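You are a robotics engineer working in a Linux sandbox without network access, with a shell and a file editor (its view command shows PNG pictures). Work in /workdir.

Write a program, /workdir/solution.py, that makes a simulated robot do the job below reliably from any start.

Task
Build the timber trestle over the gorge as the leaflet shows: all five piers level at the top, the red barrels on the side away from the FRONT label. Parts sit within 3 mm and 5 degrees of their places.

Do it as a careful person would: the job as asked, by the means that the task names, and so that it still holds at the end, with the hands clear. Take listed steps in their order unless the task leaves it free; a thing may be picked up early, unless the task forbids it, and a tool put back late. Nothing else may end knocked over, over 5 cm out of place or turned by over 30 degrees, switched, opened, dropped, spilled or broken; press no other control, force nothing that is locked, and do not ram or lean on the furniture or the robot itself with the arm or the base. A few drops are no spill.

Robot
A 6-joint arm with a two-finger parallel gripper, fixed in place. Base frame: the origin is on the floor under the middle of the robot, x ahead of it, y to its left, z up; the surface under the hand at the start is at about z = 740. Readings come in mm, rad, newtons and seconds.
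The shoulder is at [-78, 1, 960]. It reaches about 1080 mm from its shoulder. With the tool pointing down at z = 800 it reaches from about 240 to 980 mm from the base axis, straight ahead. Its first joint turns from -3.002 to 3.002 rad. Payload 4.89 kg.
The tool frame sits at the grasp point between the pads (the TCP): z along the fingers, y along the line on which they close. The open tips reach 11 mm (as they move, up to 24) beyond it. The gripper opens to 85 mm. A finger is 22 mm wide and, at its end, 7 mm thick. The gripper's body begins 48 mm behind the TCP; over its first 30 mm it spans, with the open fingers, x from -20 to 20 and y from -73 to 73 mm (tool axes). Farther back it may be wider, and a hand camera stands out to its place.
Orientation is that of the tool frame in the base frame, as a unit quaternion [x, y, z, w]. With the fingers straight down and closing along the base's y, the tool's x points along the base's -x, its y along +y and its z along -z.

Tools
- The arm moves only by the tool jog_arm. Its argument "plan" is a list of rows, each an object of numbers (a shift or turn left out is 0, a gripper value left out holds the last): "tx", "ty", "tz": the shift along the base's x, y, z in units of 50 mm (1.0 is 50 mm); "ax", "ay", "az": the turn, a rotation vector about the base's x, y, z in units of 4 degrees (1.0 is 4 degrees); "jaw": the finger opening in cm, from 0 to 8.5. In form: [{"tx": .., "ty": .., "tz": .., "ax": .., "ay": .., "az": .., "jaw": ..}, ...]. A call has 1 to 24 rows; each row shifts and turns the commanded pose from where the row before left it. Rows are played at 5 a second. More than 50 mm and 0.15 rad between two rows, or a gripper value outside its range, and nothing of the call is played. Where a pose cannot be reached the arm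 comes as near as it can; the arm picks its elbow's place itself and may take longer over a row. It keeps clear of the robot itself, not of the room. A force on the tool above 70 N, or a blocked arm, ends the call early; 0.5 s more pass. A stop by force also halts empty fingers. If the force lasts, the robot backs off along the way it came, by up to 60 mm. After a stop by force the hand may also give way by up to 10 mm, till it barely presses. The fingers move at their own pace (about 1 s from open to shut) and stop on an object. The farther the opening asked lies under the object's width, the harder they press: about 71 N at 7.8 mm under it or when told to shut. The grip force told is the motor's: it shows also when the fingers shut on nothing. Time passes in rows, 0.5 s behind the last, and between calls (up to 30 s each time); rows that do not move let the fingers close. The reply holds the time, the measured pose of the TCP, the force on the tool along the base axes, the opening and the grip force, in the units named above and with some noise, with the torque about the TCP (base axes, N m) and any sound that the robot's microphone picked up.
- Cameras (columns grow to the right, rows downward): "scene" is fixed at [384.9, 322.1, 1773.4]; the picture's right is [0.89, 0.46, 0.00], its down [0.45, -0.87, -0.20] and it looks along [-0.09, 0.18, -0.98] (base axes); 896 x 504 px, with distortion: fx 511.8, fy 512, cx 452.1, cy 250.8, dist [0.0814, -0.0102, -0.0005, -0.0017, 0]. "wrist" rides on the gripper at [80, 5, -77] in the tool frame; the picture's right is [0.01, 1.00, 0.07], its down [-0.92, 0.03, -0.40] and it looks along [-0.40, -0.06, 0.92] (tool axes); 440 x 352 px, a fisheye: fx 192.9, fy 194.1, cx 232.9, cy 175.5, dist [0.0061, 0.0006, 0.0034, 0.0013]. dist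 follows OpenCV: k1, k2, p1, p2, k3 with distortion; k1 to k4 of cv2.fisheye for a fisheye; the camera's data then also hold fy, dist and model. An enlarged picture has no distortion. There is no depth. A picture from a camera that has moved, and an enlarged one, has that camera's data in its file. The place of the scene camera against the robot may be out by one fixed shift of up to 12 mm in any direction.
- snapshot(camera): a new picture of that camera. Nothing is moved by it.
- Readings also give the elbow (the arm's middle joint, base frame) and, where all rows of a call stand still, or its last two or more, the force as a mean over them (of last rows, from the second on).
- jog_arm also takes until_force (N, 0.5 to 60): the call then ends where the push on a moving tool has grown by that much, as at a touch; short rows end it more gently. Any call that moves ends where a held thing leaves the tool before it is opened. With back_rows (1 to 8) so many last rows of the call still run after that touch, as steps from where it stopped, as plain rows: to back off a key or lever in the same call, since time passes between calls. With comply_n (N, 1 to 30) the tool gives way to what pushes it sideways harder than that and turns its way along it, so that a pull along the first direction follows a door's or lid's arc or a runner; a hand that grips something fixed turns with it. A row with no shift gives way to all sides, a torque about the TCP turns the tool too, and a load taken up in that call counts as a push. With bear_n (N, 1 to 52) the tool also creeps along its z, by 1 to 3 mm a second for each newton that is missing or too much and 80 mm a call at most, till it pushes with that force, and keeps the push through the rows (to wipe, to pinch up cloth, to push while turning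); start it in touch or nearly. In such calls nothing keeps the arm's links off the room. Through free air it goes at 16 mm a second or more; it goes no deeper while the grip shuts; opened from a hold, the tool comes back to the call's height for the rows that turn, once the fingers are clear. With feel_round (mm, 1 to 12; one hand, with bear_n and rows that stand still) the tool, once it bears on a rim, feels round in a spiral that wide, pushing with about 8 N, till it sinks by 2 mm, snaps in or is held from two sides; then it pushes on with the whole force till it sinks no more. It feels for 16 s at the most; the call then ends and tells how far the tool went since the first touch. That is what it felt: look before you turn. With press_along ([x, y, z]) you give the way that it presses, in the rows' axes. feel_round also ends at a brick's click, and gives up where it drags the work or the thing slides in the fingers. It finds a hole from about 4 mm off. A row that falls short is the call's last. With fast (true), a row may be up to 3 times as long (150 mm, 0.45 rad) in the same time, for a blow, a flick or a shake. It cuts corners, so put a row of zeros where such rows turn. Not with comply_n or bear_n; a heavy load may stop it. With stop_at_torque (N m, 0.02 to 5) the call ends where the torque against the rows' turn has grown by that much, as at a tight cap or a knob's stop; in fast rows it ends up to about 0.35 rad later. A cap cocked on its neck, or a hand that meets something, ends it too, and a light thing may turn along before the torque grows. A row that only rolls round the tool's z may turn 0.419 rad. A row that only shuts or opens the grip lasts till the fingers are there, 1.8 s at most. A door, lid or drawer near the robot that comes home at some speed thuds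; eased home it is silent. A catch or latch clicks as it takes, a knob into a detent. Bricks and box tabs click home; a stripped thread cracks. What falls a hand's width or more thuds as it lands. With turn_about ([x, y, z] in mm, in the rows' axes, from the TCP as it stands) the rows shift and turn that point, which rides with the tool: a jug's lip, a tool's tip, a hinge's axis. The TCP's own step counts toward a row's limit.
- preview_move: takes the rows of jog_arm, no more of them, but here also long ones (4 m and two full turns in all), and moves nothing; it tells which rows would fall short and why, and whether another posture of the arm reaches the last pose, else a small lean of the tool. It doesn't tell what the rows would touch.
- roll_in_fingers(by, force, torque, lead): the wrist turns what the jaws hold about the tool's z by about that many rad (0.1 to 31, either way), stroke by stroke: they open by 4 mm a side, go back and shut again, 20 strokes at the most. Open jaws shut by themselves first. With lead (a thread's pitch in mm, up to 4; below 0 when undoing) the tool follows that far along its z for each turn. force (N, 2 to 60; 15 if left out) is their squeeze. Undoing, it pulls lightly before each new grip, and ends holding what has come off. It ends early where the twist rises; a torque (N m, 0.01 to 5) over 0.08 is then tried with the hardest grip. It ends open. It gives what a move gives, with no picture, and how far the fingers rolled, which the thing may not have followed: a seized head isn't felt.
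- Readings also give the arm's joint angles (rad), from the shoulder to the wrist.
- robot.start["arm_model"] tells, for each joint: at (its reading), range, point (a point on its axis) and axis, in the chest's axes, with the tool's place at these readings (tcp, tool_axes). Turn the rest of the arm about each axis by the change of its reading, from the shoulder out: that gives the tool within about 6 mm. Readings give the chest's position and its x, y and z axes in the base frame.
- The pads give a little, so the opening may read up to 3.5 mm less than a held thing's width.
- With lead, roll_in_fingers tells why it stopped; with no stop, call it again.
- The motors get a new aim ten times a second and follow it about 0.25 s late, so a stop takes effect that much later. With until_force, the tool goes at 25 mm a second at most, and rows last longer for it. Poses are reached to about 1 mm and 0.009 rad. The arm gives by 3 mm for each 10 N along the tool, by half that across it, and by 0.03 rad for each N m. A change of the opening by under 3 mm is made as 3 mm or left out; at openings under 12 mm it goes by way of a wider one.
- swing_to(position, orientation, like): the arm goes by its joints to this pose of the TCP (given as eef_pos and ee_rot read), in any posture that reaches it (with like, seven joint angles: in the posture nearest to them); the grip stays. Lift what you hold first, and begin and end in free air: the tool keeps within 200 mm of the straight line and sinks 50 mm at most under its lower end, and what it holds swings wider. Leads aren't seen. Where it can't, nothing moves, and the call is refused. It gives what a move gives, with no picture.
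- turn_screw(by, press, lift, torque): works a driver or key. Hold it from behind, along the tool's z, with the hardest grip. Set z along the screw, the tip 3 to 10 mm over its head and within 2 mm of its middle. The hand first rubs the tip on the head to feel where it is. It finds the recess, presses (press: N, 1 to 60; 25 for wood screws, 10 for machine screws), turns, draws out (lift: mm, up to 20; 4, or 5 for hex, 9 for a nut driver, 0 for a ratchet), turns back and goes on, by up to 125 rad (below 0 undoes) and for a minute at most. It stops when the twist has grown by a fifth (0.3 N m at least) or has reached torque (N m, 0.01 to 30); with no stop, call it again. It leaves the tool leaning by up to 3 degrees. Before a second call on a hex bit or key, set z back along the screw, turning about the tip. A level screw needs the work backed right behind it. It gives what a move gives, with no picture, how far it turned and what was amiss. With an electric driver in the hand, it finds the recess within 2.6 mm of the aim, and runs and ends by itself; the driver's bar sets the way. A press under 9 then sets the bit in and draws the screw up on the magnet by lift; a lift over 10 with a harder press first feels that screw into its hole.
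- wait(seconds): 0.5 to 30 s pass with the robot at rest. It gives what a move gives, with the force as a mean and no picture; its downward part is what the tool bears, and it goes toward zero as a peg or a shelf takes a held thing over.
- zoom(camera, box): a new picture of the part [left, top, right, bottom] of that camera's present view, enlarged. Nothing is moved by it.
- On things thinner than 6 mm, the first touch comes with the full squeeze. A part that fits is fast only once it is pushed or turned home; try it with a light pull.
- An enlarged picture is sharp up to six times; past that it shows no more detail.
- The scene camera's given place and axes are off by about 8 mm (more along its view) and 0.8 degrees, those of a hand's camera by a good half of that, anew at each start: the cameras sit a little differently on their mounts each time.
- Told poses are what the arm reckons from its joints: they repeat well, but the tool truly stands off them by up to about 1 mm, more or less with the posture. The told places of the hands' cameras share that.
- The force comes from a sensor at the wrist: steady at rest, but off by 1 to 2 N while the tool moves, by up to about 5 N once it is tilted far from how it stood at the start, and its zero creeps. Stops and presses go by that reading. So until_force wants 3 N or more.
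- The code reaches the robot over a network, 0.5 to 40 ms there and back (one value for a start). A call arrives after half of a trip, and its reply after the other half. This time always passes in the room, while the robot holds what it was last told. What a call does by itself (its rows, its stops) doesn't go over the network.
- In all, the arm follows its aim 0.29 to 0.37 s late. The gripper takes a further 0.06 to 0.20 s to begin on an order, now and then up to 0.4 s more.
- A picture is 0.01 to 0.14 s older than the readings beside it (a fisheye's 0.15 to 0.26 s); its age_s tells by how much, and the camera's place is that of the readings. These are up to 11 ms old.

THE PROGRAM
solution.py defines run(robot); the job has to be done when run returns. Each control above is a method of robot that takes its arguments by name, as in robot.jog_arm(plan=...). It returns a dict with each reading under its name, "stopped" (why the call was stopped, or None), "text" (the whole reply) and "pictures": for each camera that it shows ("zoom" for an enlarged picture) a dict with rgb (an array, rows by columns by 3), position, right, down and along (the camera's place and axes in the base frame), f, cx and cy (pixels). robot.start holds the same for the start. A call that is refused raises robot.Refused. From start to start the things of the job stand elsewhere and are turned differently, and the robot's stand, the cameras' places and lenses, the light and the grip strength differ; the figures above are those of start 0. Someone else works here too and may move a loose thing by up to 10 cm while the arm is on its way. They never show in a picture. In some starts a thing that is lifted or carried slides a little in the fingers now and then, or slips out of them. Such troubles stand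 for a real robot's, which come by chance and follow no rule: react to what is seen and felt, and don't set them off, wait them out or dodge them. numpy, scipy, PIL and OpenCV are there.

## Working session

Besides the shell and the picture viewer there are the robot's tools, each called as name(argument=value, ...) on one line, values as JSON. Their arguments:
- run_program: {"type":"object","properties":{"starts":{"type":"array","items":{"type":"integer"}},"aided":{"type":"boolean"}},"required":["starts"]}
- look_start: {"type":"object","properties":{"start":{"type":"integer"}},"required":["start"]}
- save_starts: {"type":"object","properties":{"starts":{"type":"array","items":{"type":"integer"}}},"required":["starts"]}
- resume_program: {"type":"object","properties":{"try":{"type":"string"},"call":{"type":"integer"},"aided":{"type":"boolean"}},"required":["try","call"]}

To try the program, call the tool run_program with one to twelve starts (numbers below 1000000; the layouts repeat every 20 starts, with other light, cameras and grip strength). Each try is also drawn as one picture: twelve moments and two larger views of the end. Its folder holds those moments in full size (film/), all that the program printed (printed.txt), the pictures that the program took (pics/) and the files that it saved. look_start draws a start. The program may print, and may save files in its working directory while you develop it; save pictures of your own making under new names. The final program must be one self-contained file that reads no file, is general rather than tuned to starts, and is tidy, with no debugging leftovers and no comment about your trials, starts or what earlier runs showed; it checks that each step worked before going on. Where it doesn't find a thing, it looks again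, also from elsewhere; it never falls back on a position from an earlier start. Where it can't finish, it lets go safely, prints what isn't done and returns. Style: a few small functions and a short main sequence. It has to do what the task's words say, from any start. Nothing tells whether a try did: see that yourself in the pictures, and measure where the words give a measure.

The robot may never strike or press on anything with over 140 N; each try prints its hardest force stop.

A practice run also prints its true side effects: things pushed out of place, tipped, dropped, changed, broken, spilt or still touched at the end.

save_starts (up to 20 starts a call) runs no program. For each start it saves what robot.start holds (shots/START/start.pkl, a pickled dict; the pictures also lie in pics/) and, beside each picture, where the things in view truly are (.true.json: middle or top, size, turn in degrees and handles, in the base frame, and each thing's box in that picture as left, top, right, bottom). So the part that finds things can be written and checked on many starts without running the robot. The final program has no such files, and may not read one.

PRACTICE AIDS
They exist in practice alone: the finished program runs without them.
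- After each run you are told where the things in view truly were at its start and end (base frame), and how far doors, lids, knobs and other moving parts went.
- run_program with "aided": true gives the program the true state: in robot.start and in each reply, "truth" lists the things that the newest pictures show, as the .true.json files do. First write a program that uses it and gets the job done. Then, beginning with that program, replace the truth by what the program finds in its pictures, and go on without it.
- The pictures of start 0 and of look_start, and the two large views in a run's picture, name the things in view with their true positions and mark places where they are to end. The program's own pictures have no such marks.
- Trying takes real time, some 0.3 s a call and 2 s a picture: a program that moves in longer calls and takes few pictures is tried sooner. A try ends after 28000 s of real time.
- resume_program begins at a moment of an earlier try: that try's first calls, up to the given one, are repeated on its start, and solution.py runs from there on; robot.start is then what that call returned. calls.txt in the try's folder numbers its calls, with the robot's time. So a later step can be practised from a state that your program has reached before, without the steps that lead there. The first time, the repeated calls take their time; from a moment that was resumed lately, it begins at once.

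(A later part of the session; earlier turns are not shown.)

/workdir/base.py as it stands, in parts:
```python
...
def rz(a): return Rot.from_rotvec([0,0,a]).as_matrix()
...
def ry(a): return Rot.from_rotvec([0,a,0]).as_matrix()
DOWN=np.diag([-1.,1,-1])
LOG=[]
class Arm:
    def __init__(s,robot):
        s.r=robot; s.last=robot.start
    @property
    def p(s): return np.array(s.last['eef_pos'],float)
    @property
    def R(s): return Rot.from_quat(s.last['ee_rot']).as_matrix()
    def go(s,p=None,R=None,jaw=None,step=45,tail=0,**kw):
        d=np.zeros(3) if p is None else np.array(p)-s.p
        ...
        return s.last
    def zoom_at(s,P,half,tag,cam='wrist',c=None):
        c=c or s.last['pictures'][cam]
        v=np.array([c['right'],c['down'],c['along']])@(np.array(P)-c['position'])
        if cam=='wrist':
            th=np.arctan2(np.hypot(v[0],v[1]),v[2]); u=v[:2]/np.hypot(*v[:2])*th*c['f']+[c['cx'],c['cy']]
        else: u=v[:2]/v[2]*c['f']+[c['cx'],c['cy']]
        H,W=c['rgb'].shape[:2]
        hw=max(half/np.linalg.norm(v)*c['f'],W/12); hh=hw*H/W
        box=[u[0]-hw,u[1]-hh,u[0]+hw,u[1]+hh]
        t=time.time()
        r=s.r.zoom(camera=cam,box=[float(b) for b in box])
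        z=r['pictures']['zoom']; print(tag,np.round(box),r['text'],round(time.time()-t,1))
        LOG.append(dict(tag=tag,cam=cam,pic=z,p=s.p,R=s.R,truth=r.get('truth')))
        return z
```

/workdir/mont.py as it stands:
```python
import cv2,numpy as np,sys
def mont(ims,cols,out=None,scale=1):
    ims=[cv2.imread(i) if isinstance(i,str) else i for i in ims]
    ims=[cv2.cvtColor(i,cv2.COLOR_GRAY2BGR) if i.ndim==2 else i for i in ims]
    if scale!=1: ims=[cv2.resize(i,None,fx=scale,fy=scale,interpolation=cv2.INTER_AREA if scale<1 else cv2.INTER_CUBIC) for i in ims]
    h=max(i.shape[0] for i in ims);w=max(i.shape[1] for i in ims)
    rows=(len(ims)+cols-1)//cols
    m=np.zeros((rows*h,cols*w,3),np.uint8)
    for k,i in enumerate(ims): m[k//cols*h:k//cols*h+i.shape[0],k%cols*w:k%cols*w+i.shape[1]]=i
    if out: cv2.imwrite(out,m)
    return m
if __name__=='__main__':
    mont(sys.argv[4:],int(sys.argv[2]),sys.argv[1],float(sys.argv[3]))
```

```bash
cd /workdir; head -40 runs/004_start0/printed.txt | cut -c1-420; ls runs/004_start0/pics | grep png | tr '\n' ' '; python3 mont.py v/a.png 4 1 $(ls runs/004_start0/pics/*.png | sed -n 3,6p)
```

```text
<class 'list'> [{'name': 'shortest timber pier', 'centre': [480.0, 726.0, 770.0], 'size': [9.0, 79.0, 42.0], 'yaw': -169.0, 'tilt': 0, 'foot_top_z': [749.0, 791.0]}, {'name': 'medium timber pier', 'centre': [-89.0, 619.0, 784.0], 'size': [19.0, 99.0, 70.0], 'yaw': 11.0, 'tilt': 0, 'foot_top_z': [749.0, 819.0]}]
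go 13 t 3.2 err [ 0.31 -0.24 -1.2 ] [0.15 0.18 0.15] [-0.3, 0.3, 0.6] 85.3 0.0 None [] 1.2
time_s: 3.2
eef_pos: [215.9, 570.7, 1047.8]
ee_rot: [0.774, -0.633, -0.002, 0.0]
force: [-0.3, 0.3, 0.6]
ft_torque: [-0.07, -0.04, -0.01]
gripper_width: 85.3
finger_force: 0.0
joint angles: [1.073, 0.22, 0.0, 1.569, 1.791, 1.566, -0.698]
elbow: [98.2, 84.9, 1374.8]
joints allow a turn about the tool's z of: [3.665, -2.269]
chest position: [-0.0, 0.1, 960.1]
chest axes: [[1.0, 0.0, 0.0], [0.0, 1.0, 0.0], [0.0, 0.0, 1.0]]
dict_keys(['stopped', 'text', 'time_s', 'eef_pos', 'ee_rot', 'force', 'ft_torque', 'gripper_width', 'finger_force', 'joint angles', 'elbow', "joints allow a turn about the tool's z of", 'chest position', 'chest axes', 'truth', 'pictures'])
go 1 t 4.0 err [-0.19  0.86  1.  ] [-0.22 -0.27  0.15] [-0.4, 0.1, -0.1] 85.3 0.1 None [] 0.3
go 1 t 4.8 err [-0.19 -0.24 -0.5 ] [ 0.16  0.02 -0.43] [-0.3, 0.2, 0.0] 85.3 0.1 None [] 0.3
go 1 t 5.6 err [-0.29 -0.24 -0.4 ] [0.16 0.02 0.15] [-0.4, 0.6, 0.3] 85.3 0.0 None [] 0.3
go 1 t 6.4 err None None [-0.4, 0.2, 0.5] 85.3 0.2 None [] 0.7
[215.4, 570.7, 1048.5]
go 1 t 7.2 err None None [-0.3, 0.5, 0.3] 85.3 0.0 None [] 0.3
[215.3, 570.7, 1048.5]
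go 1 t 8.0 err None None [-0.4, 0.5, 0.2] 85.3 0.1 None [] 0.3
[215.4, 570.7, 1048.5]
dict_keys(['stopped', 'text', 'taken', 'truth', 'pictures']) taken 0.47581911087036133
gorge [130. 102. 352. 280.] 1.56 times; it has an f, cx and cy of its own 0.4
gorge [205. 157. 278. 216.] 5.83 times; it has an f, cx and cy of its own 0.4
gorge [290. 171. 364. 230.] 4.38 times; it has an f, cx and cy of its own 0.4
{'position': array([ 227. ,  490.8, 1125.9]), 'right': array([-0.9768, -0.2039, -0.0655]), 'down': array([-0.2129,  0.8918,  0.3992]), 'along': array([-0.023 ,  0.4039, -0.9145]), 'f': 301.2, 'cx': 199.1, 'cy': 183.8, 'age_s': 0.22} (440, 440, 3)
{'position': array([ 227. ,  490.8, 1125.9]), 'right': array([-0.9768, -0.2039, -0.0655]), 'down': array([-0.2129,  0.8918,  0.3992]), 'along': array([-0.023 ,  0.4039, -0.9145]), 'f': 1125.2, 'cx': 168.7, 'cy': 152.4, 'age_s': 0.217} (440, 440, 3)
{'position': array([ 227. ,  490.8, 1125.9]), 'right': array([-0.9768, -0.2039, -0.0655]), 'down': array([-0.2129,  0.8918,  0.3992]), 'along': array([-0.023 ,  0.4039, -0.9145]), 'f': 844.5, 'cx': -258.5, 'cy': 88.0, 'age_s': 0.227} (440, 440, 3)
{'position': array([ 227. ,  490.8, 1125.9]), 'right': array([-0.9768, -0.2039, -0.0655]), 'down': array([-0.2129,  0.8918,  0.3992]), 'along': array([-0.023 ,  0.4039, -0.9145]), 'f': 192.9, 'cx': 232.9, 'cy': 175.5, 'fy': 194.1, 'dist': array([0.0061, 0.0006, 0.0034, 0.0013]), 'model': 'fisheye', 'age_s': 0.233}
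0.53 times; it has an f, cx and cy of its own {'position': array([ 227. ,  490.8, 1125.9]), 'right': array([-0.9768, -0.2039, -0.0655]), 'down': array([-0.2129,  0.8918,  0.3992]), 'along': array([-0.023 ,  0.4039, -0.9145]), 'f': 102.6, 'cx': 219.8, 'cy': 219.8, 'age_s': 0.223, 'rgb': (440, 440, 3)}
0.60 times; it has an f, cx and cy of its own {'position': array([ 227. ,  490.8, 1125.9]), 'right': array([-0.9768, -0.2039, -0.0655]), 'down': array([-0.2129,  0.8918,  0.3992]), 'along': array([-0.023 ,  0.4039, -0.9145]), 'f': 116.7, 'cx': 250.0, 'cy': 189.7, 'age_s': 0.22, 'rgb': (440, 440, 3)}
refused -50 is not a number from 0 to 440
0.68 times; it has an f, cx and cy of its own {'position': array([ 227. ,  490.8, 1125.9]), 'right': array([-0.9768, -0.2039, -0.0655]), 'down': array([-0.2129,  0.8918,  0.3992]), 'along': array([-0.023 ,  0.4039, -0.9145]), 'f': 130.9, 'cx': 251.0, 'cy': 220.4, 'age_s': 0.227, 'rgb': (440, 440, 3)}
1.02 times; it has an f, cx and cy of its own {'position': array([ 384.9,  322.1, 1773.4]), 'right': array([0.8893, 0.4573, 0.    ]), 'down': array([ 0.4477, -0.8706, -0.2041]), 'along': array([-0.0933,  0.1815, -0.9789]), 'f': 523.0, 'cx': 449.9, 'cy': 251.3, 'age_s': 0.047, 'rgb': (506, 896, 3)}
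1.71 times; it has an f, cx and cy of its own {'position': array([ 384.9,  322.1, 1773.4]), 'right': array([0.8893, 0.4573, 0.    ]), 'down': array([ 0.4477, -0.8706, -0.2041]), 'along': array([-0.0933,  0.1815, -0.9789]), 'f': 877.4, 'cx': 620.7, 'cy': 421.3, 'age_s': 0.044, 'rgb': (506, 896, 3)}
2.54 times; it has an f, cx and cy of its own {'position': array([ 384.9,  322.1, 1773.4]), 'right': array([0.8893, 0.4573, 0.    ]), 'down': array([ 0.4477, -0.8706, -0.2041]), 'along': array([-0.0933,  0.1815, -0.9789]), 'f': 1302.5, 'cx': 578.9, 'cy': 380.5, 'age_s': 0.018, 'rgb': (506, 896, 3)}
000_scene.png 000_wrist.png 009_wrist.png 010_zoom.png 011_zoom.png 012_zoom.png 013_zoom.png 014_zoom.png 015_zoom.png 016_zoom.png 017_zoom.png 018_zoom.png 
```

View /workdir/v/a.png

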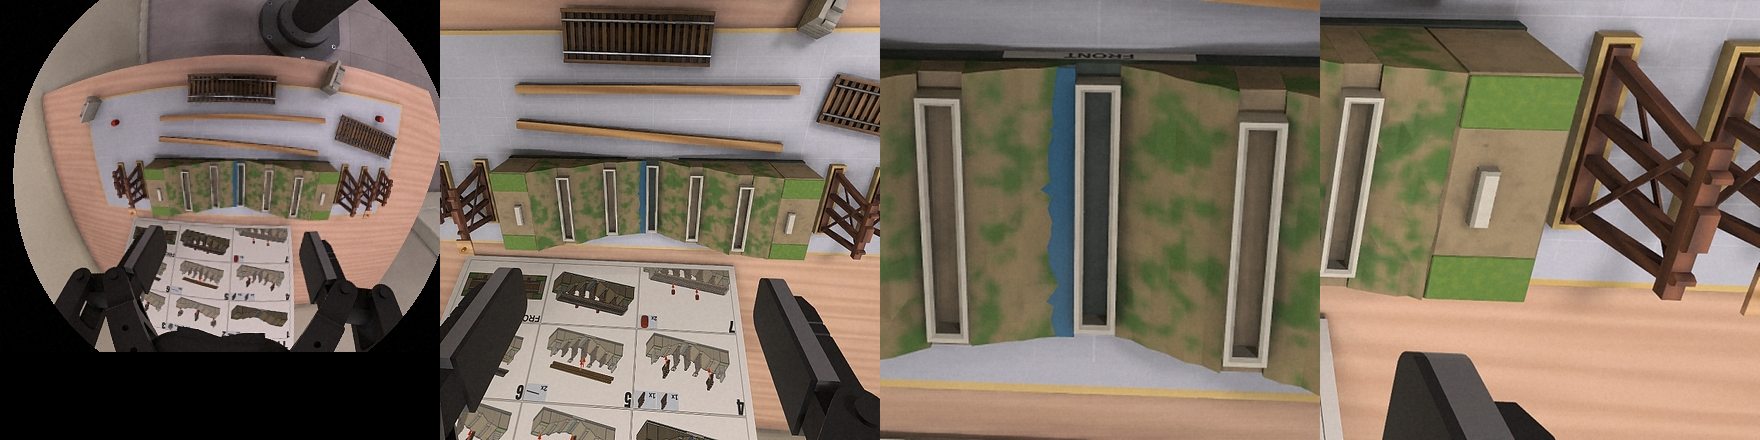

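```bash
cd /workdir; python3 - <<'E'
s=open('base.py').read()
i=s.index('    def zoom_at')
s=s[:i]+'''    def cam(s):
        st=s.r.start; c=st['pictures']['wrist']; R0=Rot.from_quat(st['ee_rot']).as_matrix()
        A=np.array([c['right'],c['down'],c['along']])@R0@s.R.T
        return c,A,s.p+s.R@R0.T@(c['position']-np.array(st['eef_pos']))
    def zoom_at(s,P,half,tag,cam='wrist'):
        if cam=='wrist':
            c,A,o=s.cam(); v=A@(np.array(P)-o)
            th=np.arctan2(np.hypot(v[0],v[1]),v[2]); u=v[:2]/np.hypot(*v[:2])*th*c['f']+[c['cx'],c['cy']]
            hw=hh=max(np.arctan(half/np.linalg.norm(v))*c['f'],30)
        else:
            c=s.r.start['pictures']['scene']; v=np.array([c['right'],c['down'],c['along']])@(np.array(P)-c['position'])
            u=v[:2]/v[2]*c['f']+[c['cx'],c['cy']]
            hh=max(half/np.linalg.norm(v)*c['f'],42); hw=hh*16/9
        H,W=c['rgb'].shape[:2]
        box=np.clip([u[0]-hw,u[1]-hh,u[0]+hw,u[1]+hh],0,[W,H,W,H])
        r=s.r.zoom(camera=cam,box=[float(b) for b in box])
        z=r['pictures']['zoom']
        LOG.append(dict(tag=tag,cam=cam,pic=z,p=s.p,R=s.R,truth=r.get('truth'),box=box,q=s.last['joint angles']))
        return z
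'''
open('base.py','w').write(s)
E
cat > body.py <<'E'
def run(robot):
    a=Arm(robot)
    G=np.array([196.,669,749]); Y=rz(np.radians(11.3))
    W=lambda x,y,z: G+Y@np.array([x,y,z],float)
    a.go(W(0,-100,250),Y@rz(np.pi/2)@DOWN)
    rng=np.random.default_rng(0)
    p0=a.p;R0=a.R;cum=np.zeros(3)
    def campose():
        z=robot.zoom(camera='wrist',box=[200,150,260,210])['pictures']['zoom']
        return np.array([z['right'],z['down'],z['along']]).T,z['position']
    A0,c0=campose()
    steps=[[0,0,0]]*2+[[.2,0,0]]*6+[[-.2,0,0]]*6+[[0,1,0]]*3+[[0,-1,0]]*3+[[0,0,-2]]*3+[[0,0,-10]]*3+[[0,0,36]]+[[0,0,0]]+[[40,0,0],[-40,0,0]]*2+[[0,0,0]]
    for d in steps:
        cum+=d
        a.last=robot.jog_arm(plan=[dict(tx=d[0]/50,ty=d[1]/50,tz=d[2]/50)])
        A,c=campose()
        print('step',d,'meas-cum',np.round(a.p-p0-cum,1),np.round(np.degrees(Rot.from_matrix(a.R@R0.T).as_rotvec()),2),np.round(np.degrees(Rot.from_matrix(A@A0.T).as_rotvec()),2),a.last['force'])
    def view(P,yaw,tilt,dist,half,tag,more=()):
        R=Y@rz(np.radians(yaw))@ry(np.radians(-tilt))@DOWN
        al=R@np.array([-.4,-.06,.92]); al/=np.linalg.norm(al)
        p=W(*P)-al*dist-R@np.array([80,5,-77.])
        if p[2]<749+125: p=p-al*(749+125-p[2])/-al[2]
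        if np.linalg.norm(p-a.p)>1:
            a.go(p,R,tail=1)
        a.zoom_at(W(*P),half,tag)
        for Q,h,t in more: a.zoom_at(W(*Q),h,t)
    for yaw,tilt in ((90,-23),(90,20),(0,10),(0,-23),(180,10)):
        for x,z in ((-165,60),(-80,40),(0,20),(80,40),(165,60)):
            view((x,0,z),yaw,tilt,270,65,f'gorge{x}')
    for n,x,h in (('short',-347,54),('medium',-290,70),('tallest',-233,88),('tall',232,82),('shortest',289,42)):
        for yaw,tilt in ((90,-23),(90,20),(45,20),(0,25),(180,25)):
            view((x,0,h/2+5),yaw,tilt,260,55,n)
    for n,P,h in (('abut',(348,-183,23),40),('barrel',(280,-141,9),15),('deck',(-279,-115,6),90),('deckend',(-215,-127,6),40),('stringer',(150,-140,5),30)):
        for yaw,tilt in ((90,-23),(90,30),(45,30),(-40,30),(135,30),(200,30)):
            view(P,yaw,tilt,240,h,n)
    view((0,215,130),90,35,330,170,'leaf',[((x,y,z),55,'leaf') for x in(-105,0,105) for y,z in ((170,45),(215,115),(255,180))])
    a.go(W(0,-100,300),Y@rz(np.pi/2)@DOWN)
    pickle.dump(LOG,open('log.pkl','wb'))
E
cat base.py body.py > solution.py
```

```text
(no output)
```

run_program(starts=[0], aided=true)

```text
start 0: the program crashed; ended at 113 s after 150 calls; force stops 0; side effects: none; picture: runs/005_start0/film.png
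truly, at the start (base frame, mm): shortest timber pier middle [480.0, 726.0, 770.0], turned -169.0 degrees; medium timber pier middle [-89.0, 619.0, 784.0], turned 11.0 degrees; tallest timber pier middle [-32.0, 624.0, 793.0], turned -169.0 degrees; tall timber pier middle [423.0, 721.0, 789.0], turned 11.0 degrees; short timber pier middle [-144.0, 601.0, 775.0], turned -169.0 degrees; stone abutment middle [70.0, 413.0, 768.0], turned -11.0 degrees; long stringer middle [219.0, 587.0, 754.0], turned -173.0 degrees; track deck middle [-55.0, 502.0, 755.0], turned 180.0 degrees; red water barrel middle [-67.0, 453.0, 758.0], turned -132.0 degrees; stone abutment middle [574.0, 558.0, 772.0], turned 150.0 degrees; long stringer middle [224.0, 532.0, 754.0], turned -169.0 degrees; track deck middle [254.0, 483.0, 755.0], turned 10.0 degrees; red water barrel middle [499.0, 586.0, 758.0], turned -139.0 degrees; plaster gorge middle [196.0, 669.0, 783.0], turned 11.0 degrees; trestle kit board middle [207.0, 614.0, 748.0], turned 11.0 degrees
truly, at the end (base frame, mm): shortest timber pier middle [480.0, 726.0, 770.0], turned -169.0 degrees; medium timber pier middle [-89.0, 619.0, 784.0], turned 11.0 degrees; tallest timber pier middle [-32.0, 624.0, 793.0], turned -169.0 degrees; tall timber pier middle [423.0, 721.0, 789.0], turned 11.0 degrees; short timber pier middle [-144.0, 601.0, 775.0], turned -169.0 degrees; stone abutment middle [70.0, 413.0, 768.0], turned -11.0 degrees; long stringer middle [219.0, 587.0, 754.0], turned -173.0 degrees; track deck middle [-55.0, 502.0, 755.0], turned 180.0 degrees; red water barrel middle [-67.0, 453.0, 758.0], turned -132.0 degrees; stone abutment middle [574.0, 558.0, 772.0], turned 150.0 degrees; long stringer middle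 [224.0, 532.0, 754.0], turned -169.0 degrees; track deck middle [254.0, 483.0, 755.0], turned 10.0 degrees; red water barrel middle [499.0, 586.0, 758.0], turned -139.0 degrees; plaster gorge middle [196.0, 669.0, 783.0], turned 11.0 degrees; trestle kit board middle [207.0, 614.0, 748.0], turned 11.0 degrees; trestle leaflet middle [236.0, 896.0, 873.0], turned 11.0 degrees
 53.46] [-0.2, 0.2, 0.8] 85.3 0.1 None [] 0.3
go 7 t 70.6 err [-216.18  -39.12    0.59] [15.72  3.96 52.82] [-0.3, 0.5, 0.9] 85.3 0.0 None [] 0.3
go 19 t 71.5 err [361.98  22.96  34.01] [ 22.66  32.75 143.05] [-0.1, 0.4, 0.9] 85.3 0.0 None [] 0.3
go 18 t 72.3 err [338.38 137.5   48.23] [ 15.9  -23.37 139.77] [-0.3, 0.4, 0.9] 85.3 0.1 None [] 0.3
go 22 t 77.5 err [ 0.73 -0.87 -0.97] [ 0.08 -0.06 -0.2 ] [0.5, 0.4, -0.1] 85.3 0.1 None [] 1.6
go 6 t 79.5 err [-0.07  0.08 -0.  ] [-0.26  0.03 -0.07] [0.1, -0.1, -0.8] 85.3 0.1 None [] 0.6
go 23 t 82.6 err [-88.59  -7.09   0.3 ] [ 0.1   0.34 90.52] [-0.6, -0.5, 0.2] 85.3 0.0 None [] 0.9
go 23 t 88.0 err [0.89 1.29 0.91] [-0.13  0.03  0.29] [-0.6, -0.6, 0.1] 85.3 0.1 None [] 1.6
go 6 t 90.0 err [ 0.18 -0.17 -0.37] [ 0.14  0.   -0.01] [0.2, 0.6, 0.5] 85.3 0.1 None [] 0.6
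go 6 t 92.0 err [-0.27 -0.04  0.43] [-0.1   0.23 -0.08] [0.7, 0.1, -0.3] 85.3 0.0 None [] 0.6
go 6 t 94.1 err [-0.16  0.11 -0.  ] [-0.15 -0.21  0.07] [0.5, -0.6, -0.4] 85.3 0.0 None [] 0.6
go 23 t 99.5 err [-0.28 -0.36  0.3 ] [-0.1  -0.06 -0.11] [-1.0, 0.5, 1.2] 85.3 0.0 None [] 1.6
go 13 t 102.9 err [ 0.69 -0.38  0.01] [ 0.22 -0.   -0.03] [-0.2, -0.3, 0.0] 85.3 0.0 None [] 1.0
go 6 t 104.9 err [-0.51  0.16 -0.97] [-0.19 -0.02 -0.09] [0.3, 0.6, 0.4] 85.3 0.1 None [] 0.6
go 6 t 107.0 err [0.14 0.29 0.63] [-0.07  0.1   0.17] [0.4, 0.0, -0.1] 85.3 0.1 None [] 0.7
go 6 t 109.0 err [0.44 0.34 0.1 ] [-0.19 -0.21 -0.29] [0.5, -0.4, -0.6] 85.3 0.1 None [] 0.6
go 23 t 112.4 err [-75.88  -6.93  -0.  ] [ 0.24  0.57 78.91] [-0.4, -0.4, 0.5] 85.3 0.1 None [] 1.1
go 22 t 113.2 err [-420.29 -128.49  -18.39] [ -6.14  69.29 154.88] [-0.7, -0.2, 0.4] 85.3 0.0 None [] 0.3
Traceback (most recent call last):
  File "solution.py", line 78, in run
    view((x,0,h/2+5),yaw,tilt,260,55,n)
    ~~~~^^^^^^^^^^^^^^^^^^^^^^^^^^^^^^^
  File "solution.py", line 71, in view
    a.zoom_at(W(*P),half,tag)
    ~~~~~~~~~^^^^^^^^^^^^^^^^
  File "solution.py", line 43, in zoom_at
    r=s.r.zoom(camera=cam,box=[float(b) for b in box])
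Refused: the box must be [left, top, right, bottom]
```

```bash
cd /workdir; head -62 runs/005_start0/printed.txt | cut -c1-130; cat runs/005_start0/pics/002_zoom.json; sed -n 1,3p runs/005_start0/calls.txt
```

```text
go 13 t 3.2 err [ 0.51 -0.44 -0.1 ] [-0.18  0.15 -0.02] [-0.2, 0.2, 0.4] 85.3 0.0 None [] 1.0
step [0, 0, 0] meas-cum [-0.4  0.1  0.2] [ 0.09 -0.07 -0.09] [-0.   -0.13 -0.15] [-0.4, 0.0, 0.2]
step [0, 0, 0] meas-cum [-0.4  0.1  0.2] [ 0.09 -0.07 -0.09] [-0.   -0.12 -0.15] [-0.4, 0.2, 0.4]
step [0.2, 0, 0] meas-cum [-0.6  0.1  0.2] [ 0.09 -0.07 -0.09] [-0.   -0.12 -0.15] [-0.4, 0.2, 0.5]
step [0.2, 0, 0] meas-cum [-0.8  0.1  0.2] [ 0.09 -0.07 -0.09] [-0.   -0.12 -0.15] [-0.8, 0.0, 0.3]
step [0.2, 0, 0] meas-cum [-1.   0.1  0.2] [ 0.09 -0.07 -0.09] [-0.   -0.12 -0.15] [-0.6, 0.1, -0.1]
step [0.2, 0, 0] meas-cum [-0.1  0.7  0. ] [ 0.09 -0.07 -0.09] [ 0.02 -0.12 -0.14] [-0.7, 0.2, 0.2]
step [0.2, 0, 0] meas-cum [-0.4  0.6  0. ] [ 0.09 -0.07 -0.09] [ 0.02 -0.12 -0.14] [-0.4, 0.0, 0.4]
step [0.2, 0, 0] meas-cum [-0.6  0.6  0. ] [ 0.09 -0.07 -0.09] [ 0.02 -0.12 -0.14] [-0.5, 0.1, 0.1]
step [-0.2, 0, 0] meas-cum [-0.4  0.6  0. ] [ 0.09 -0.07 -0.09] [ 0.02 -0.12 -0.14] [-0.4, 0.1, 0.3]
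step [-0.2, 0, 0] meas-cum [-0.2  0.6  0. ] [ 0.09 -0.07 -0.09] [ 0.02 -0.12 -0.14] [-0.6, 0.1, 0.3]
step [-0.2, 0, 0] meas-cum [-0.   0.6  0. ] [ 0.09 -0.07 -0.09] [ 0.02 -0.12 -0.14] [-0.3, 0.1, 0.2]
step [-0.2, 0, 0] meas-cum [0.2 0.6 0. ] [ 0.09 -0.07 -0.09] [ 0.02 -0.12 -0.14] [-0.3, 0.2, 0.3]
step [-0.2, 0, 0] meas-cum [-0.6  0.2  0.2] [ 0.09 -0.07 -0.09] [ 0.02 -0.1  -0.15] [-0.2, 0.5, 0.4]
step [-0.2, 0, 0] meas-cum [-0.4  0.2  0.2] [ 0.09 -0.07 -0.09] [ 0.02 -0.1  -0.15] [-0.3, 0.6, 0.1]
step [0, 1, 0] meas-cum [-0.8  0.2  0. ] [ 0.09 -0.07 -0.09] [ 0.02 -0.11 -0.17] [-0.4, 0.2, 0.0]
step [0, 1, 0] meas-cum [-0.3  0.4  0.5] [ 0.09 -0.07 -0.09] [ 0.01 -0.12 -0.16] [-0.3, 0.0, 0.1]
step [0, 1, 0] meas-cum [-0.9  0.3  0.2] [ 0.09 -0.07 -0.09] [-0.   -0.1  -0.16] [-0.3, -0.1, 0.0]
step [0, -1, 0] meas-cum [-0.4  0.4  0.1] [ 0.09 -0.07 -0.09] [ 0.02 -0.1  -0.15] [-0.1, 0.5, 0.0]
step [0, -1, 0] meas-cum [-0.1  0.5  0. ] [ 0.09 -0.07 -0.09] [ 0.   -0.09 -0.16] [-0.2, 0.3, 0.4]
step [0, -1, 0] meas-cum [-0.9  1.1  0. ] [ 0.09 -0.07 -0.09] [ 0.01 -0.11 -0.17] [-0.1, 0.2, 0.7]
step [0, 0, -2] meas-cum [-0.5  0.2  0.2] [ 0.09 -0.07 -0.09] [ 0.   -0.1  -0.15] [0.0, 0.6, 0.3]
step [0, 0, -2] meas-cum [-0.5  0.3  0. ] [ 0.09 -0.07 -0.09] [ 0.01 -0.1  -0.15] [-0.1, 0.2, 0.2]
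step [0, 0, -2] meas-cum [-0.3  0.3  0. ] [ 0.09 -0.07 -0.09] [ 0.03 -0.11 -0.16] [-0.5, 0.2, 1.0]
step [0, 0, -10] meas-cum [-0.5  0.2  0.4] [-0.07 -0.09 -0.09] [-0.02 -0.1  -0.15] [-0.2, 0.4, 1.0]
step [0, 0, -10] meas-cum [-0.5  0.6  0.5] [ 0.09 -0.07 -0.09] [ 0.02 -0.11 -0.15] [0.1, 0.0, 0.6]
step [0, 0, -10] meas-cum [-0.5  0.2  0.1] [ 0.09 -0.07 -0.09] [-0.01 -0.11 -0.15] [-0.1, 0.6, 0.8]
step [0, 0, 36] meas-cum [-0.6  0.3 -0.1] [ 0.1  -0.23 -0.09] [ 0.05 -0.12 -0.15] [0.0, 0.5, 0.0]
step [0, 0, 0] meas-cum [-0.5  0.4 -0.3] [ 0.09 -0.07 -0.09] [ 0.01 -0.1  -0.15] [-0.1, 0.3, 0.0]
step [40, 0, 0] meas-cum [-0.9  0.8  0.4] [ 0.   -0.   -0.09] [ 0.    0.01 -0.15] [-0.3, 0.2, 0.0]
step [-40, 0, 0] meas-cum [-0.6  0.7  0.2] [ 0.03 -0.32 -0.09] [ 0.02 -0.23 -0.16] [0.0, 0.5, 0.7]
step [40, 0, 0] meas-cum [-0.1  0.4 -0.3] [ 0.   -0.   -0.09] [ 0.    0.02 -0.14] [-0.3, 0.1, 0.5]
step [-40, 0, 0] meas-cum [-0.7  0.4  0.6] [ 0.03 -0.32 -0.16] [ 0.01 -0.22 -0.17] [0.2, -0.1, 0.3]
step [0, 0, 0] meas-cum [-0.7  0.4  0.3] [ 0.09 -0.07 -0.09] [ 0.03 -0.11 -0.14] [0.4, 0.0, 0.4]
go 6 t 32.6 err [-0.62 -0.3  -0.27] [0.04 0.03 0.21] [-0.4, -0.5, 0.0] 85.3 0.1 None [] 0.7
go 2 t 34.6 err [0.63 0.24 0.53] [ 0.12  0.02 -0.28] [-0.5, -0.2, -0.3] 85.3 0.0 None [] 0.6
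go 2 t 36.7 err [-0.22  0.07 -0.67] [ 0.13 -0.01  0.38] [-0.3, -0.5, 0.1] 85.3 0.0 None [] 0.6
go 2 t 37.9 err [ 0.43 -0.71  0.13] [ 0.05 -0.07 -0.27] [-0.4, -0.6, -0.2] 85.3 0.1 None [] 0.4
go 2 t 39.2 err [ 0.68  0.24 -0.17] [-0.13  0.1  -0.14] [-0.3, -0.1, 0.1] 85.3 0.0 None [] 0.4
go 8 t 41.8 err [-1.16  0.29 -0.01] [-0.02 -0.09  0.39] [0.1, 0.6, 0.2] 85.3 0.1 None [] 0.8
go 2 t 43.0 err [ 0.59 -0.17 -0.01] [-0.12 -0.08 -0.19] [-0.2, 0.0, 0.4] 85.3 0.1 None [] 0.4
go 2 t 44.2 err [-0.16 -0.14 -0.21] [-0.12 -0.08 -0.19] [-0.1, 0.5, 0.4] 85.3 0.0 None [] 0.4
go 2 t 45.4 err [-0.41  0.08  0.19] [0.38 0.05 0.32] [-0.4, 0.3, 0.0] 85.3 0.0 None [] 0.4
go 2 t 46.7 err [ 0.44  0.03 -0.01] [-0.21 -0.   -0.18] [-0.1, 0.3, 0.5] 85.3 0.1 None [] 0.4
go 12 t 49.9 err [-0.82 -0.88 -0.31] [ 0.07 -0.03 -0.23] [0.1, 0.7, -0.6] 85.3 0.1 None [] 1.0
go 2 t 51.1 err [0.33 0.46 0.09] [ 0.02 -0.03  0.34] [-0.3, 0.3, -0.3] 85.3 0.0 None [] 0.4
go 2 t 52.4 err [ 0.28 -0.11 -0.01] [-0.18  0.07 -0.14] [-0.4, 0.2, 0.1] 85.3 0.1 None [] 0.4
go 2 t 53.7 err [-0.17  0.01 -0.31] [-0.18  0.07 -0.14] [-0.6, 0.2, -0.2] 85.3 0.0 None [] 0.4
go 2 t 55.8 err [-1.32  0.25  0.59] [ 0.06 -0.14 -0.  ] [0.4, 0.2, 0.3] 85.3 0.0 None [] 0.6
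go 6 t 58.6 err [0.87 0.05 0.53] [ 0.24 -0.02  0.25] [0.3, 0.2, 0.8] 85.3 0.0 None [] 0.8
go 2 t 59.9 err [ 0.82 -0.1  -0.67] [ 0.1   0.31 -0.32] [-0.5, 0.4, 1.0] 85.3 0.1 None [] 0.4
go 2 t 61.1 err [-0.53  0.32 -0.37] [-0.17 -0.19 -0.14] [-0.4, 0.2, 1.0] 85.3 0.0 None [] 0.4
go 2 t 62.3 err [ 0.02 -0.45  0.13] [-0.29 -0.07  0.47] [-0.5, 0.4, 0.7] 85.3 0.1 None [] 0.4
go 2 t 63.5 err [-0.03  0.29  0.33] [ 0.36  0.11 -0.25] [-0.6, 0.5, 1.3] 85.3 0.0 None [] 0.4
go 23 t 67.3 err [96.12 26.75  1.59] [15.69  2.92 53.91] [0.6, 0.2, 0.8] 85.3 0.0 None [] 1.2
go 8 t 68.2 err [13.17  9.19 21.79] [15.71  2.94 54.07] [0.1, 0.5, 1.0] 85.3 0.1 None [] 0.3
go 8 t 69.0 err [-62.78  -6.59  40.69] [15.76  3.54 53.93] [-0.2, 0.1, 0.6] 85.3 0.0 None [] 0.3
go 8 t 69.8 err [-137.53  -22.66   20.49] [15.7   3.5  53.46] [-0.2, 0.2, 0.8] 85.3 0.1 None [] 0.3
go 7 t 70.6 err [-216.18  -39.12    0.59] [15.72  3.96 52.82] [-0.3, 0.5, 0.9] 85.3 0.0 None [] 0.3
go 19 t 71.5 err [361.98  22.96  34.01] [ 22.66  32.75 143.05] [-0.1, 0.4, 0.9] 85.3 0.0 None [] 0.3
go 18 t 72.3 err [338.38 137.5   48.23] [ 15.9  -23.37 139.77] [-0.3, 0.4, 0.9] 85.3 0.1 None [] 0.3
go 22 t 77.5 err [ 0.73 -0.87 -0.97] [ 0.08 -0.06 -0.2 ] [0.5, 0.4, -0.1] 85.3 0.1 None [] 1.6
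{"position": [227.8, 491.6, 1076.5], "right": [-0.977, -0.2039, -0.0627], "down": [-0.212, 0.8945, 0.3937], "along": [-0.0241, 0.3979, -0.9171], "f": 1389.6, "cx": 241.8, "cy": 186.5, "age_s": 0.225}1 3.2 s jog_arm
2 3.2 s zoom
3 4.0 s jog_arm
```

```bash
cd /workdir; python3 - <<'E'
s=open('base.py').read()
i=s.index('class Arm'); j=s.index('    def cam(s)')
s=s[:i]+'''def split(R,p):
    z=R[:,2]; ax=np.cross([0,0,-1.],z); n=np.linalg.norm(ax)
    sw=ax/max(n,1e-9)*np.arctan2(n,-z[2])
    M=Rot.from_rotvec(-sw).as_matrix()@R@DOWN
    mid=np.arctan2(p[1],p[0]-60)-0.22
    return sw,(np.arctan2(M[1,0],M[0,0])-mid+np.pi)%(2*np.pi)-np.pi+mid
class Arm:
    def __init__(s,robot):
        s.r=robot; s.last=robot.start; s.cp=s.p; s.cR=s.R; s.verbose=False
    @property
    def p(s): return np.array(s.last['eef_pos'],float)
    @property
    def R(s): return Rot.from_quat(s.last['ee_rot']).as_matrix()
    def go(s,p=None,R=None,jaw=None,step=45,tail=0,**kw):
        p=s.cp if p is None else np.array(p,float); R=s.cR if R is None else R
        s0,y0=split(s.cR,s.cp); s1,y1=split(R,p)
        n=max(1,int(np.ceil(max(np.linalg.norm(p-s.cp)/step,(abs(y1-y0)+np.linalg.norm(s1-s0))/0.14))))
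        Rs=[Rot.from_rotvec(s0+(s1-s0)*t).as_matrix()@rz(y0+(y1-y0)*t) for t in np.linspace(0,1,n+1)]
        rows=[dict(zip(('tx','ty','tz','ax','ay','az'),map(float,np.r_[(p-s.cp)/n/50,np.degrees(Rot.from_matrix(Rs[k+1]@Rs[k].T).as_rotvec())/4]))) for k in range(n)]
        if jaw is not None: rows[0]['jaw']=jaw/10
        rows+=[{'tx':0.}]*tail
        while rows:
            s.last=s.r.jog_arm(plan=rows[:24],**kw); rows=rows[24:]
            if s.last['stopped']: break
        if s.verbose or s.last['stopped'] or np.linalg.norm(s.p-p)>3: print('go',n,'t',s.last['time_s'],s.p,'err',np.round(s.p-p,2),np.round(np.degrees(Rot.from_matrix(s.R@R.T).as_rotvec()),2),s.last['force'],s.last['ft_torque'],s.last['gripper_width'],s.last['finger_force'],s.last['stopped'])
        if s.last['stopped'] or np.linalg.norm(s.p-p)>6: s.cp,s.cR=s.p,s.R
        else: s.cp,s.cR=p,R
        return s.last
'''+s[j:]
open('base.py','w').write(s)
s=open('body.py').read()
i=s.index('    rng='); j=s.index('    def view')
open('body.py','w').write(s[:i]+s[j:])
E
cat base.py body.py > solution.py
```

```text
(no output)
```

run_program(starts=[0], aided=true)

```text
start 0: the program ran to its end; ended at 260 s after 184 calls; force stops 0; side effects: none; picture: runs/006_start0/film.png
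truly, at the start (base frame, mm): shortest timber pier middle [480.0, 726.0, 770.0], turned -169.0 degrees; medium timber pier middle [-89.0, 619.0, 784.0], turned 11.0 degrees; tallest timber pier middle [-32.0, 624.0, 793.0], turned -169.0 degrees; tall timber pier middle [423.0, 721.0, 789.0], turned 11.0 degrees; short timber pier middle [-144.0, 601.0, 775.0], turned -169.0 degrees; stone abutment middle [70.0, 413.0, 768.0], turned -11.0 degrees; long stringer middle [219.0, 587.0, 754.0], turned -173.0 degrees; track deck middle [-55.0, 502.0, 755.0], turned 180.0 degrees; red water barrel middle [-67.0, 453.0, 758.0], turned -132.0 degrees; stone abutment middle [574.0, 558.0, 772.0], turned 150.0 degrees; long stringer middle [224.0, 532.0, 754.0], turned -169.0 degrees; track deck middle [254.0, 483.0, 755.0], turned 10.0 degrees; red water barrel middle [499.0, 586.0, 758.0], turned -139.0 degrees; plaster gorge middle [196.0, 669.0, 783.0], turned 11.0 degrees; trestle kit board middle [207.0, 614.0, 748.0], turned 11.0 degrees
truly, at the end (base frame, mm): shortest timber pier middle [480.0, 726.0, 770.0], turned -169.0 degrees; medium timber pier middle [-89.0, 619.0, 784.0], turned 11.0 degrees; tallest timber pier middle [-32.0, 624.0, 793.0], turned -169.0 degrees; tall timber pier middle [423.0, 721.0, 789.0], turned 11.0 degrees; short timber pier middle [-144.0, 601.0, 775.0], turned -169.0 degrees; stone abutment middle [70.0, 413.0, 768.0], turned -11.0 degrees; long stringer middle [219.0, 587.0, 754.0], turned -173.0 degrees; track deck middle [-55.0, 502.0, 755.0], turned 180.0 degrees; red water barrel middle [-67.0, 453.0, 758.0], turned -132.0 degrees; stone abutment middle [574.0, 558.0, 772.0], turned 150.0 degrees; long stringer middle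 [224.0, 532.0, 754.0], turned -169.0 degrees; track deck middle [254.0, 483.0, 755.0], turned 10.0 degrees; red water barrel middle [499.0, 586.0, 758.0], turned -139.0 degrees; plaster gorge middle [196.0, 669.0, 783.0], turned 11.0 degrees; trestle kit board middle [207.0, 614.0, 748.0], turned 11.0 degrees; trestle leaflet middle [236.0, 896.0, 873.0], turned 11.0 degrees
go 16 t 106.3 [379.1 743.6 948.7] err [-25.99  -9.29  -3.69] [1.19 4.39 6.02] [-0.9, -0.2, 0.7] [0.05, -0.09, 0.05] 85.3 0.1 None
go 29 t 120.2 [491.4 718.3 930.3] err [-21.76  -3.34  -0.7 ] [ -6.32  -7.63 -20.07] [0.1, 0.2, 0.9] [-0.07, -0.02, 0.0] 85.3 0.1 None
go 13 t 121.2 [486.4 721.5 930.7] err [ 25.41 -42.56  -1.69] [21.29 32.44 55.89] [0.4, 0.0, 0.8] [-0.02, 0.03, 0.0] 85.3 0.1 None
go 29 t 135.2 [526.2 725.8 910.2] err [-42.86  -7.01  -0.8 ] [-10.03 -13.3  -38.59] [-0.1, 0.1, 0.4] [-0.05, 0.01, -0.02] 85.3 0.1 None
go 13 t 156.7 [645.7 558.4 887.2] err [ -4.71 -35.42  -0.62] [  1.21  -4.38 -23.8 ] [-0.1, 0.4, 1.2] [-0.06, -0.07, 0.01] 85.3 0.1 None
go 13 t 180.1 [573.5 606.8 872.6] err [ -2.21 -14.99  -1.4 ] [ 0.35 -2.24 -9.14] [-0.3, -0.3, 1.1] [0.06, -0.07, 0.01] 85.3 0.1 None
```

```bash
cd /workdir; cat > show.py <<'E'
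import pickle,sys,cv2,numpy as np
from mont import mont
def show(f,sel,cols=4,scale=1,out='v/a.png',rot=True):
    L=pickle.load(open(f,'rb')); ims=[]
    for i,l in enumerate(L):
        if sel(i,l['tag']):
            im=l['pic']['rgb'][:,:,::-1]
            im=(im[::-1,::-1] if rot and l['cam']=='wrist' else im).copy()
            cv2.putText(im,f"{i} {l['tag']}",(4,16),0,.55,(0,255,255),1); ims.append(im)
    mont(ims,cols,out,scale)
E
python3 -c "
from show import *
f='runs/006_start0/log.pkl'
show(f,lambda i,t:t=='leaf' and i>80,3,out='v/a.png')
show(f,lambda i,t:t in('abut',) or i in(57,58,69,70,71,73),4,out='v/b.png')
show(f,lambda i,t:i in(28,30,31,32,33,34,38,39,43,49,75,79),4,out='v/c.png')
L=pickle.load(open(f,'rb'))
for i in range(40,62): print(i,L[i]['q'])
"
```

```text
40 [1.063, 1.258, 0.0, 0.017, 0.976, 1.785, -0.792]
41 [0.764, 0.529, 0.0, 1.518, 2.243, 1.278, -0.977]
42 [0.935, 0.492, 0.0, 1.621, 2.461, 1.555, -0.047]
43 [1.133, 0.63, 0.0, 1.419, 2.32, 1.922, 0.883]
44 [0.813, 1.26, 0.0, 0.061, 1.056, 1.381, -2.175]
45 [0.836, 1.244, 0.0, 0.089, 1.084, 1.435, -1.998]
46 [0.721, 0.642, 0.0, 1.384, 2.204, 1.265, -1.025]
47 [0.876, 0.588, 0.0, 1.524, 2.459, 1.532, -0.103]
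48 [1.07, 0.712, 0.0, 1.339, 2.349, 1.899, 0.815]
49 [0.803, 1.278, 0.0, 0.084, 1.182, 1.429, -1.84]
50 [0.803, 0.937, 0.0, 0.778, 1.478, 1.895, -0.927]
51 [0.367, 0.552, 0.0, 1.665, 2.314, 1.052, -1.377]
52 [0.538, 0.454, 0.0, 1.955, 2.89, 1.347, -0.393]
53 [0.922, 0.744, 0.0, 1.321, 2.157, 2.093, 1.396]
54 [0.401, 0.869, 0.0, 0.977, 1.534, 1.141, -2.22]
55 [0.545, 1.302, 0.0, 0.08, 0.969, 1.401, -2.763]
56 [0.894, 0.888, 0.0, 0.895, 1.524, 1.869, -0.84]
57 [0.457, 0.497, 0.0, 1.819, 2.463, 1.063, -1.276]
58 [0.663, 0.438, 0.0, 2.049, 2.993, 1.41, -0.279]
59 [1.028, 0.745, 0.0, 1.339, 2.105, 2.098, 1.522]
60 [0.476, 0.766, 0.0, 1.218, 1.707, 1.115, -2.143]
61 [0.663, 1.349, 0.0, 0.019, 0.897, 1.456, -2.89]
```

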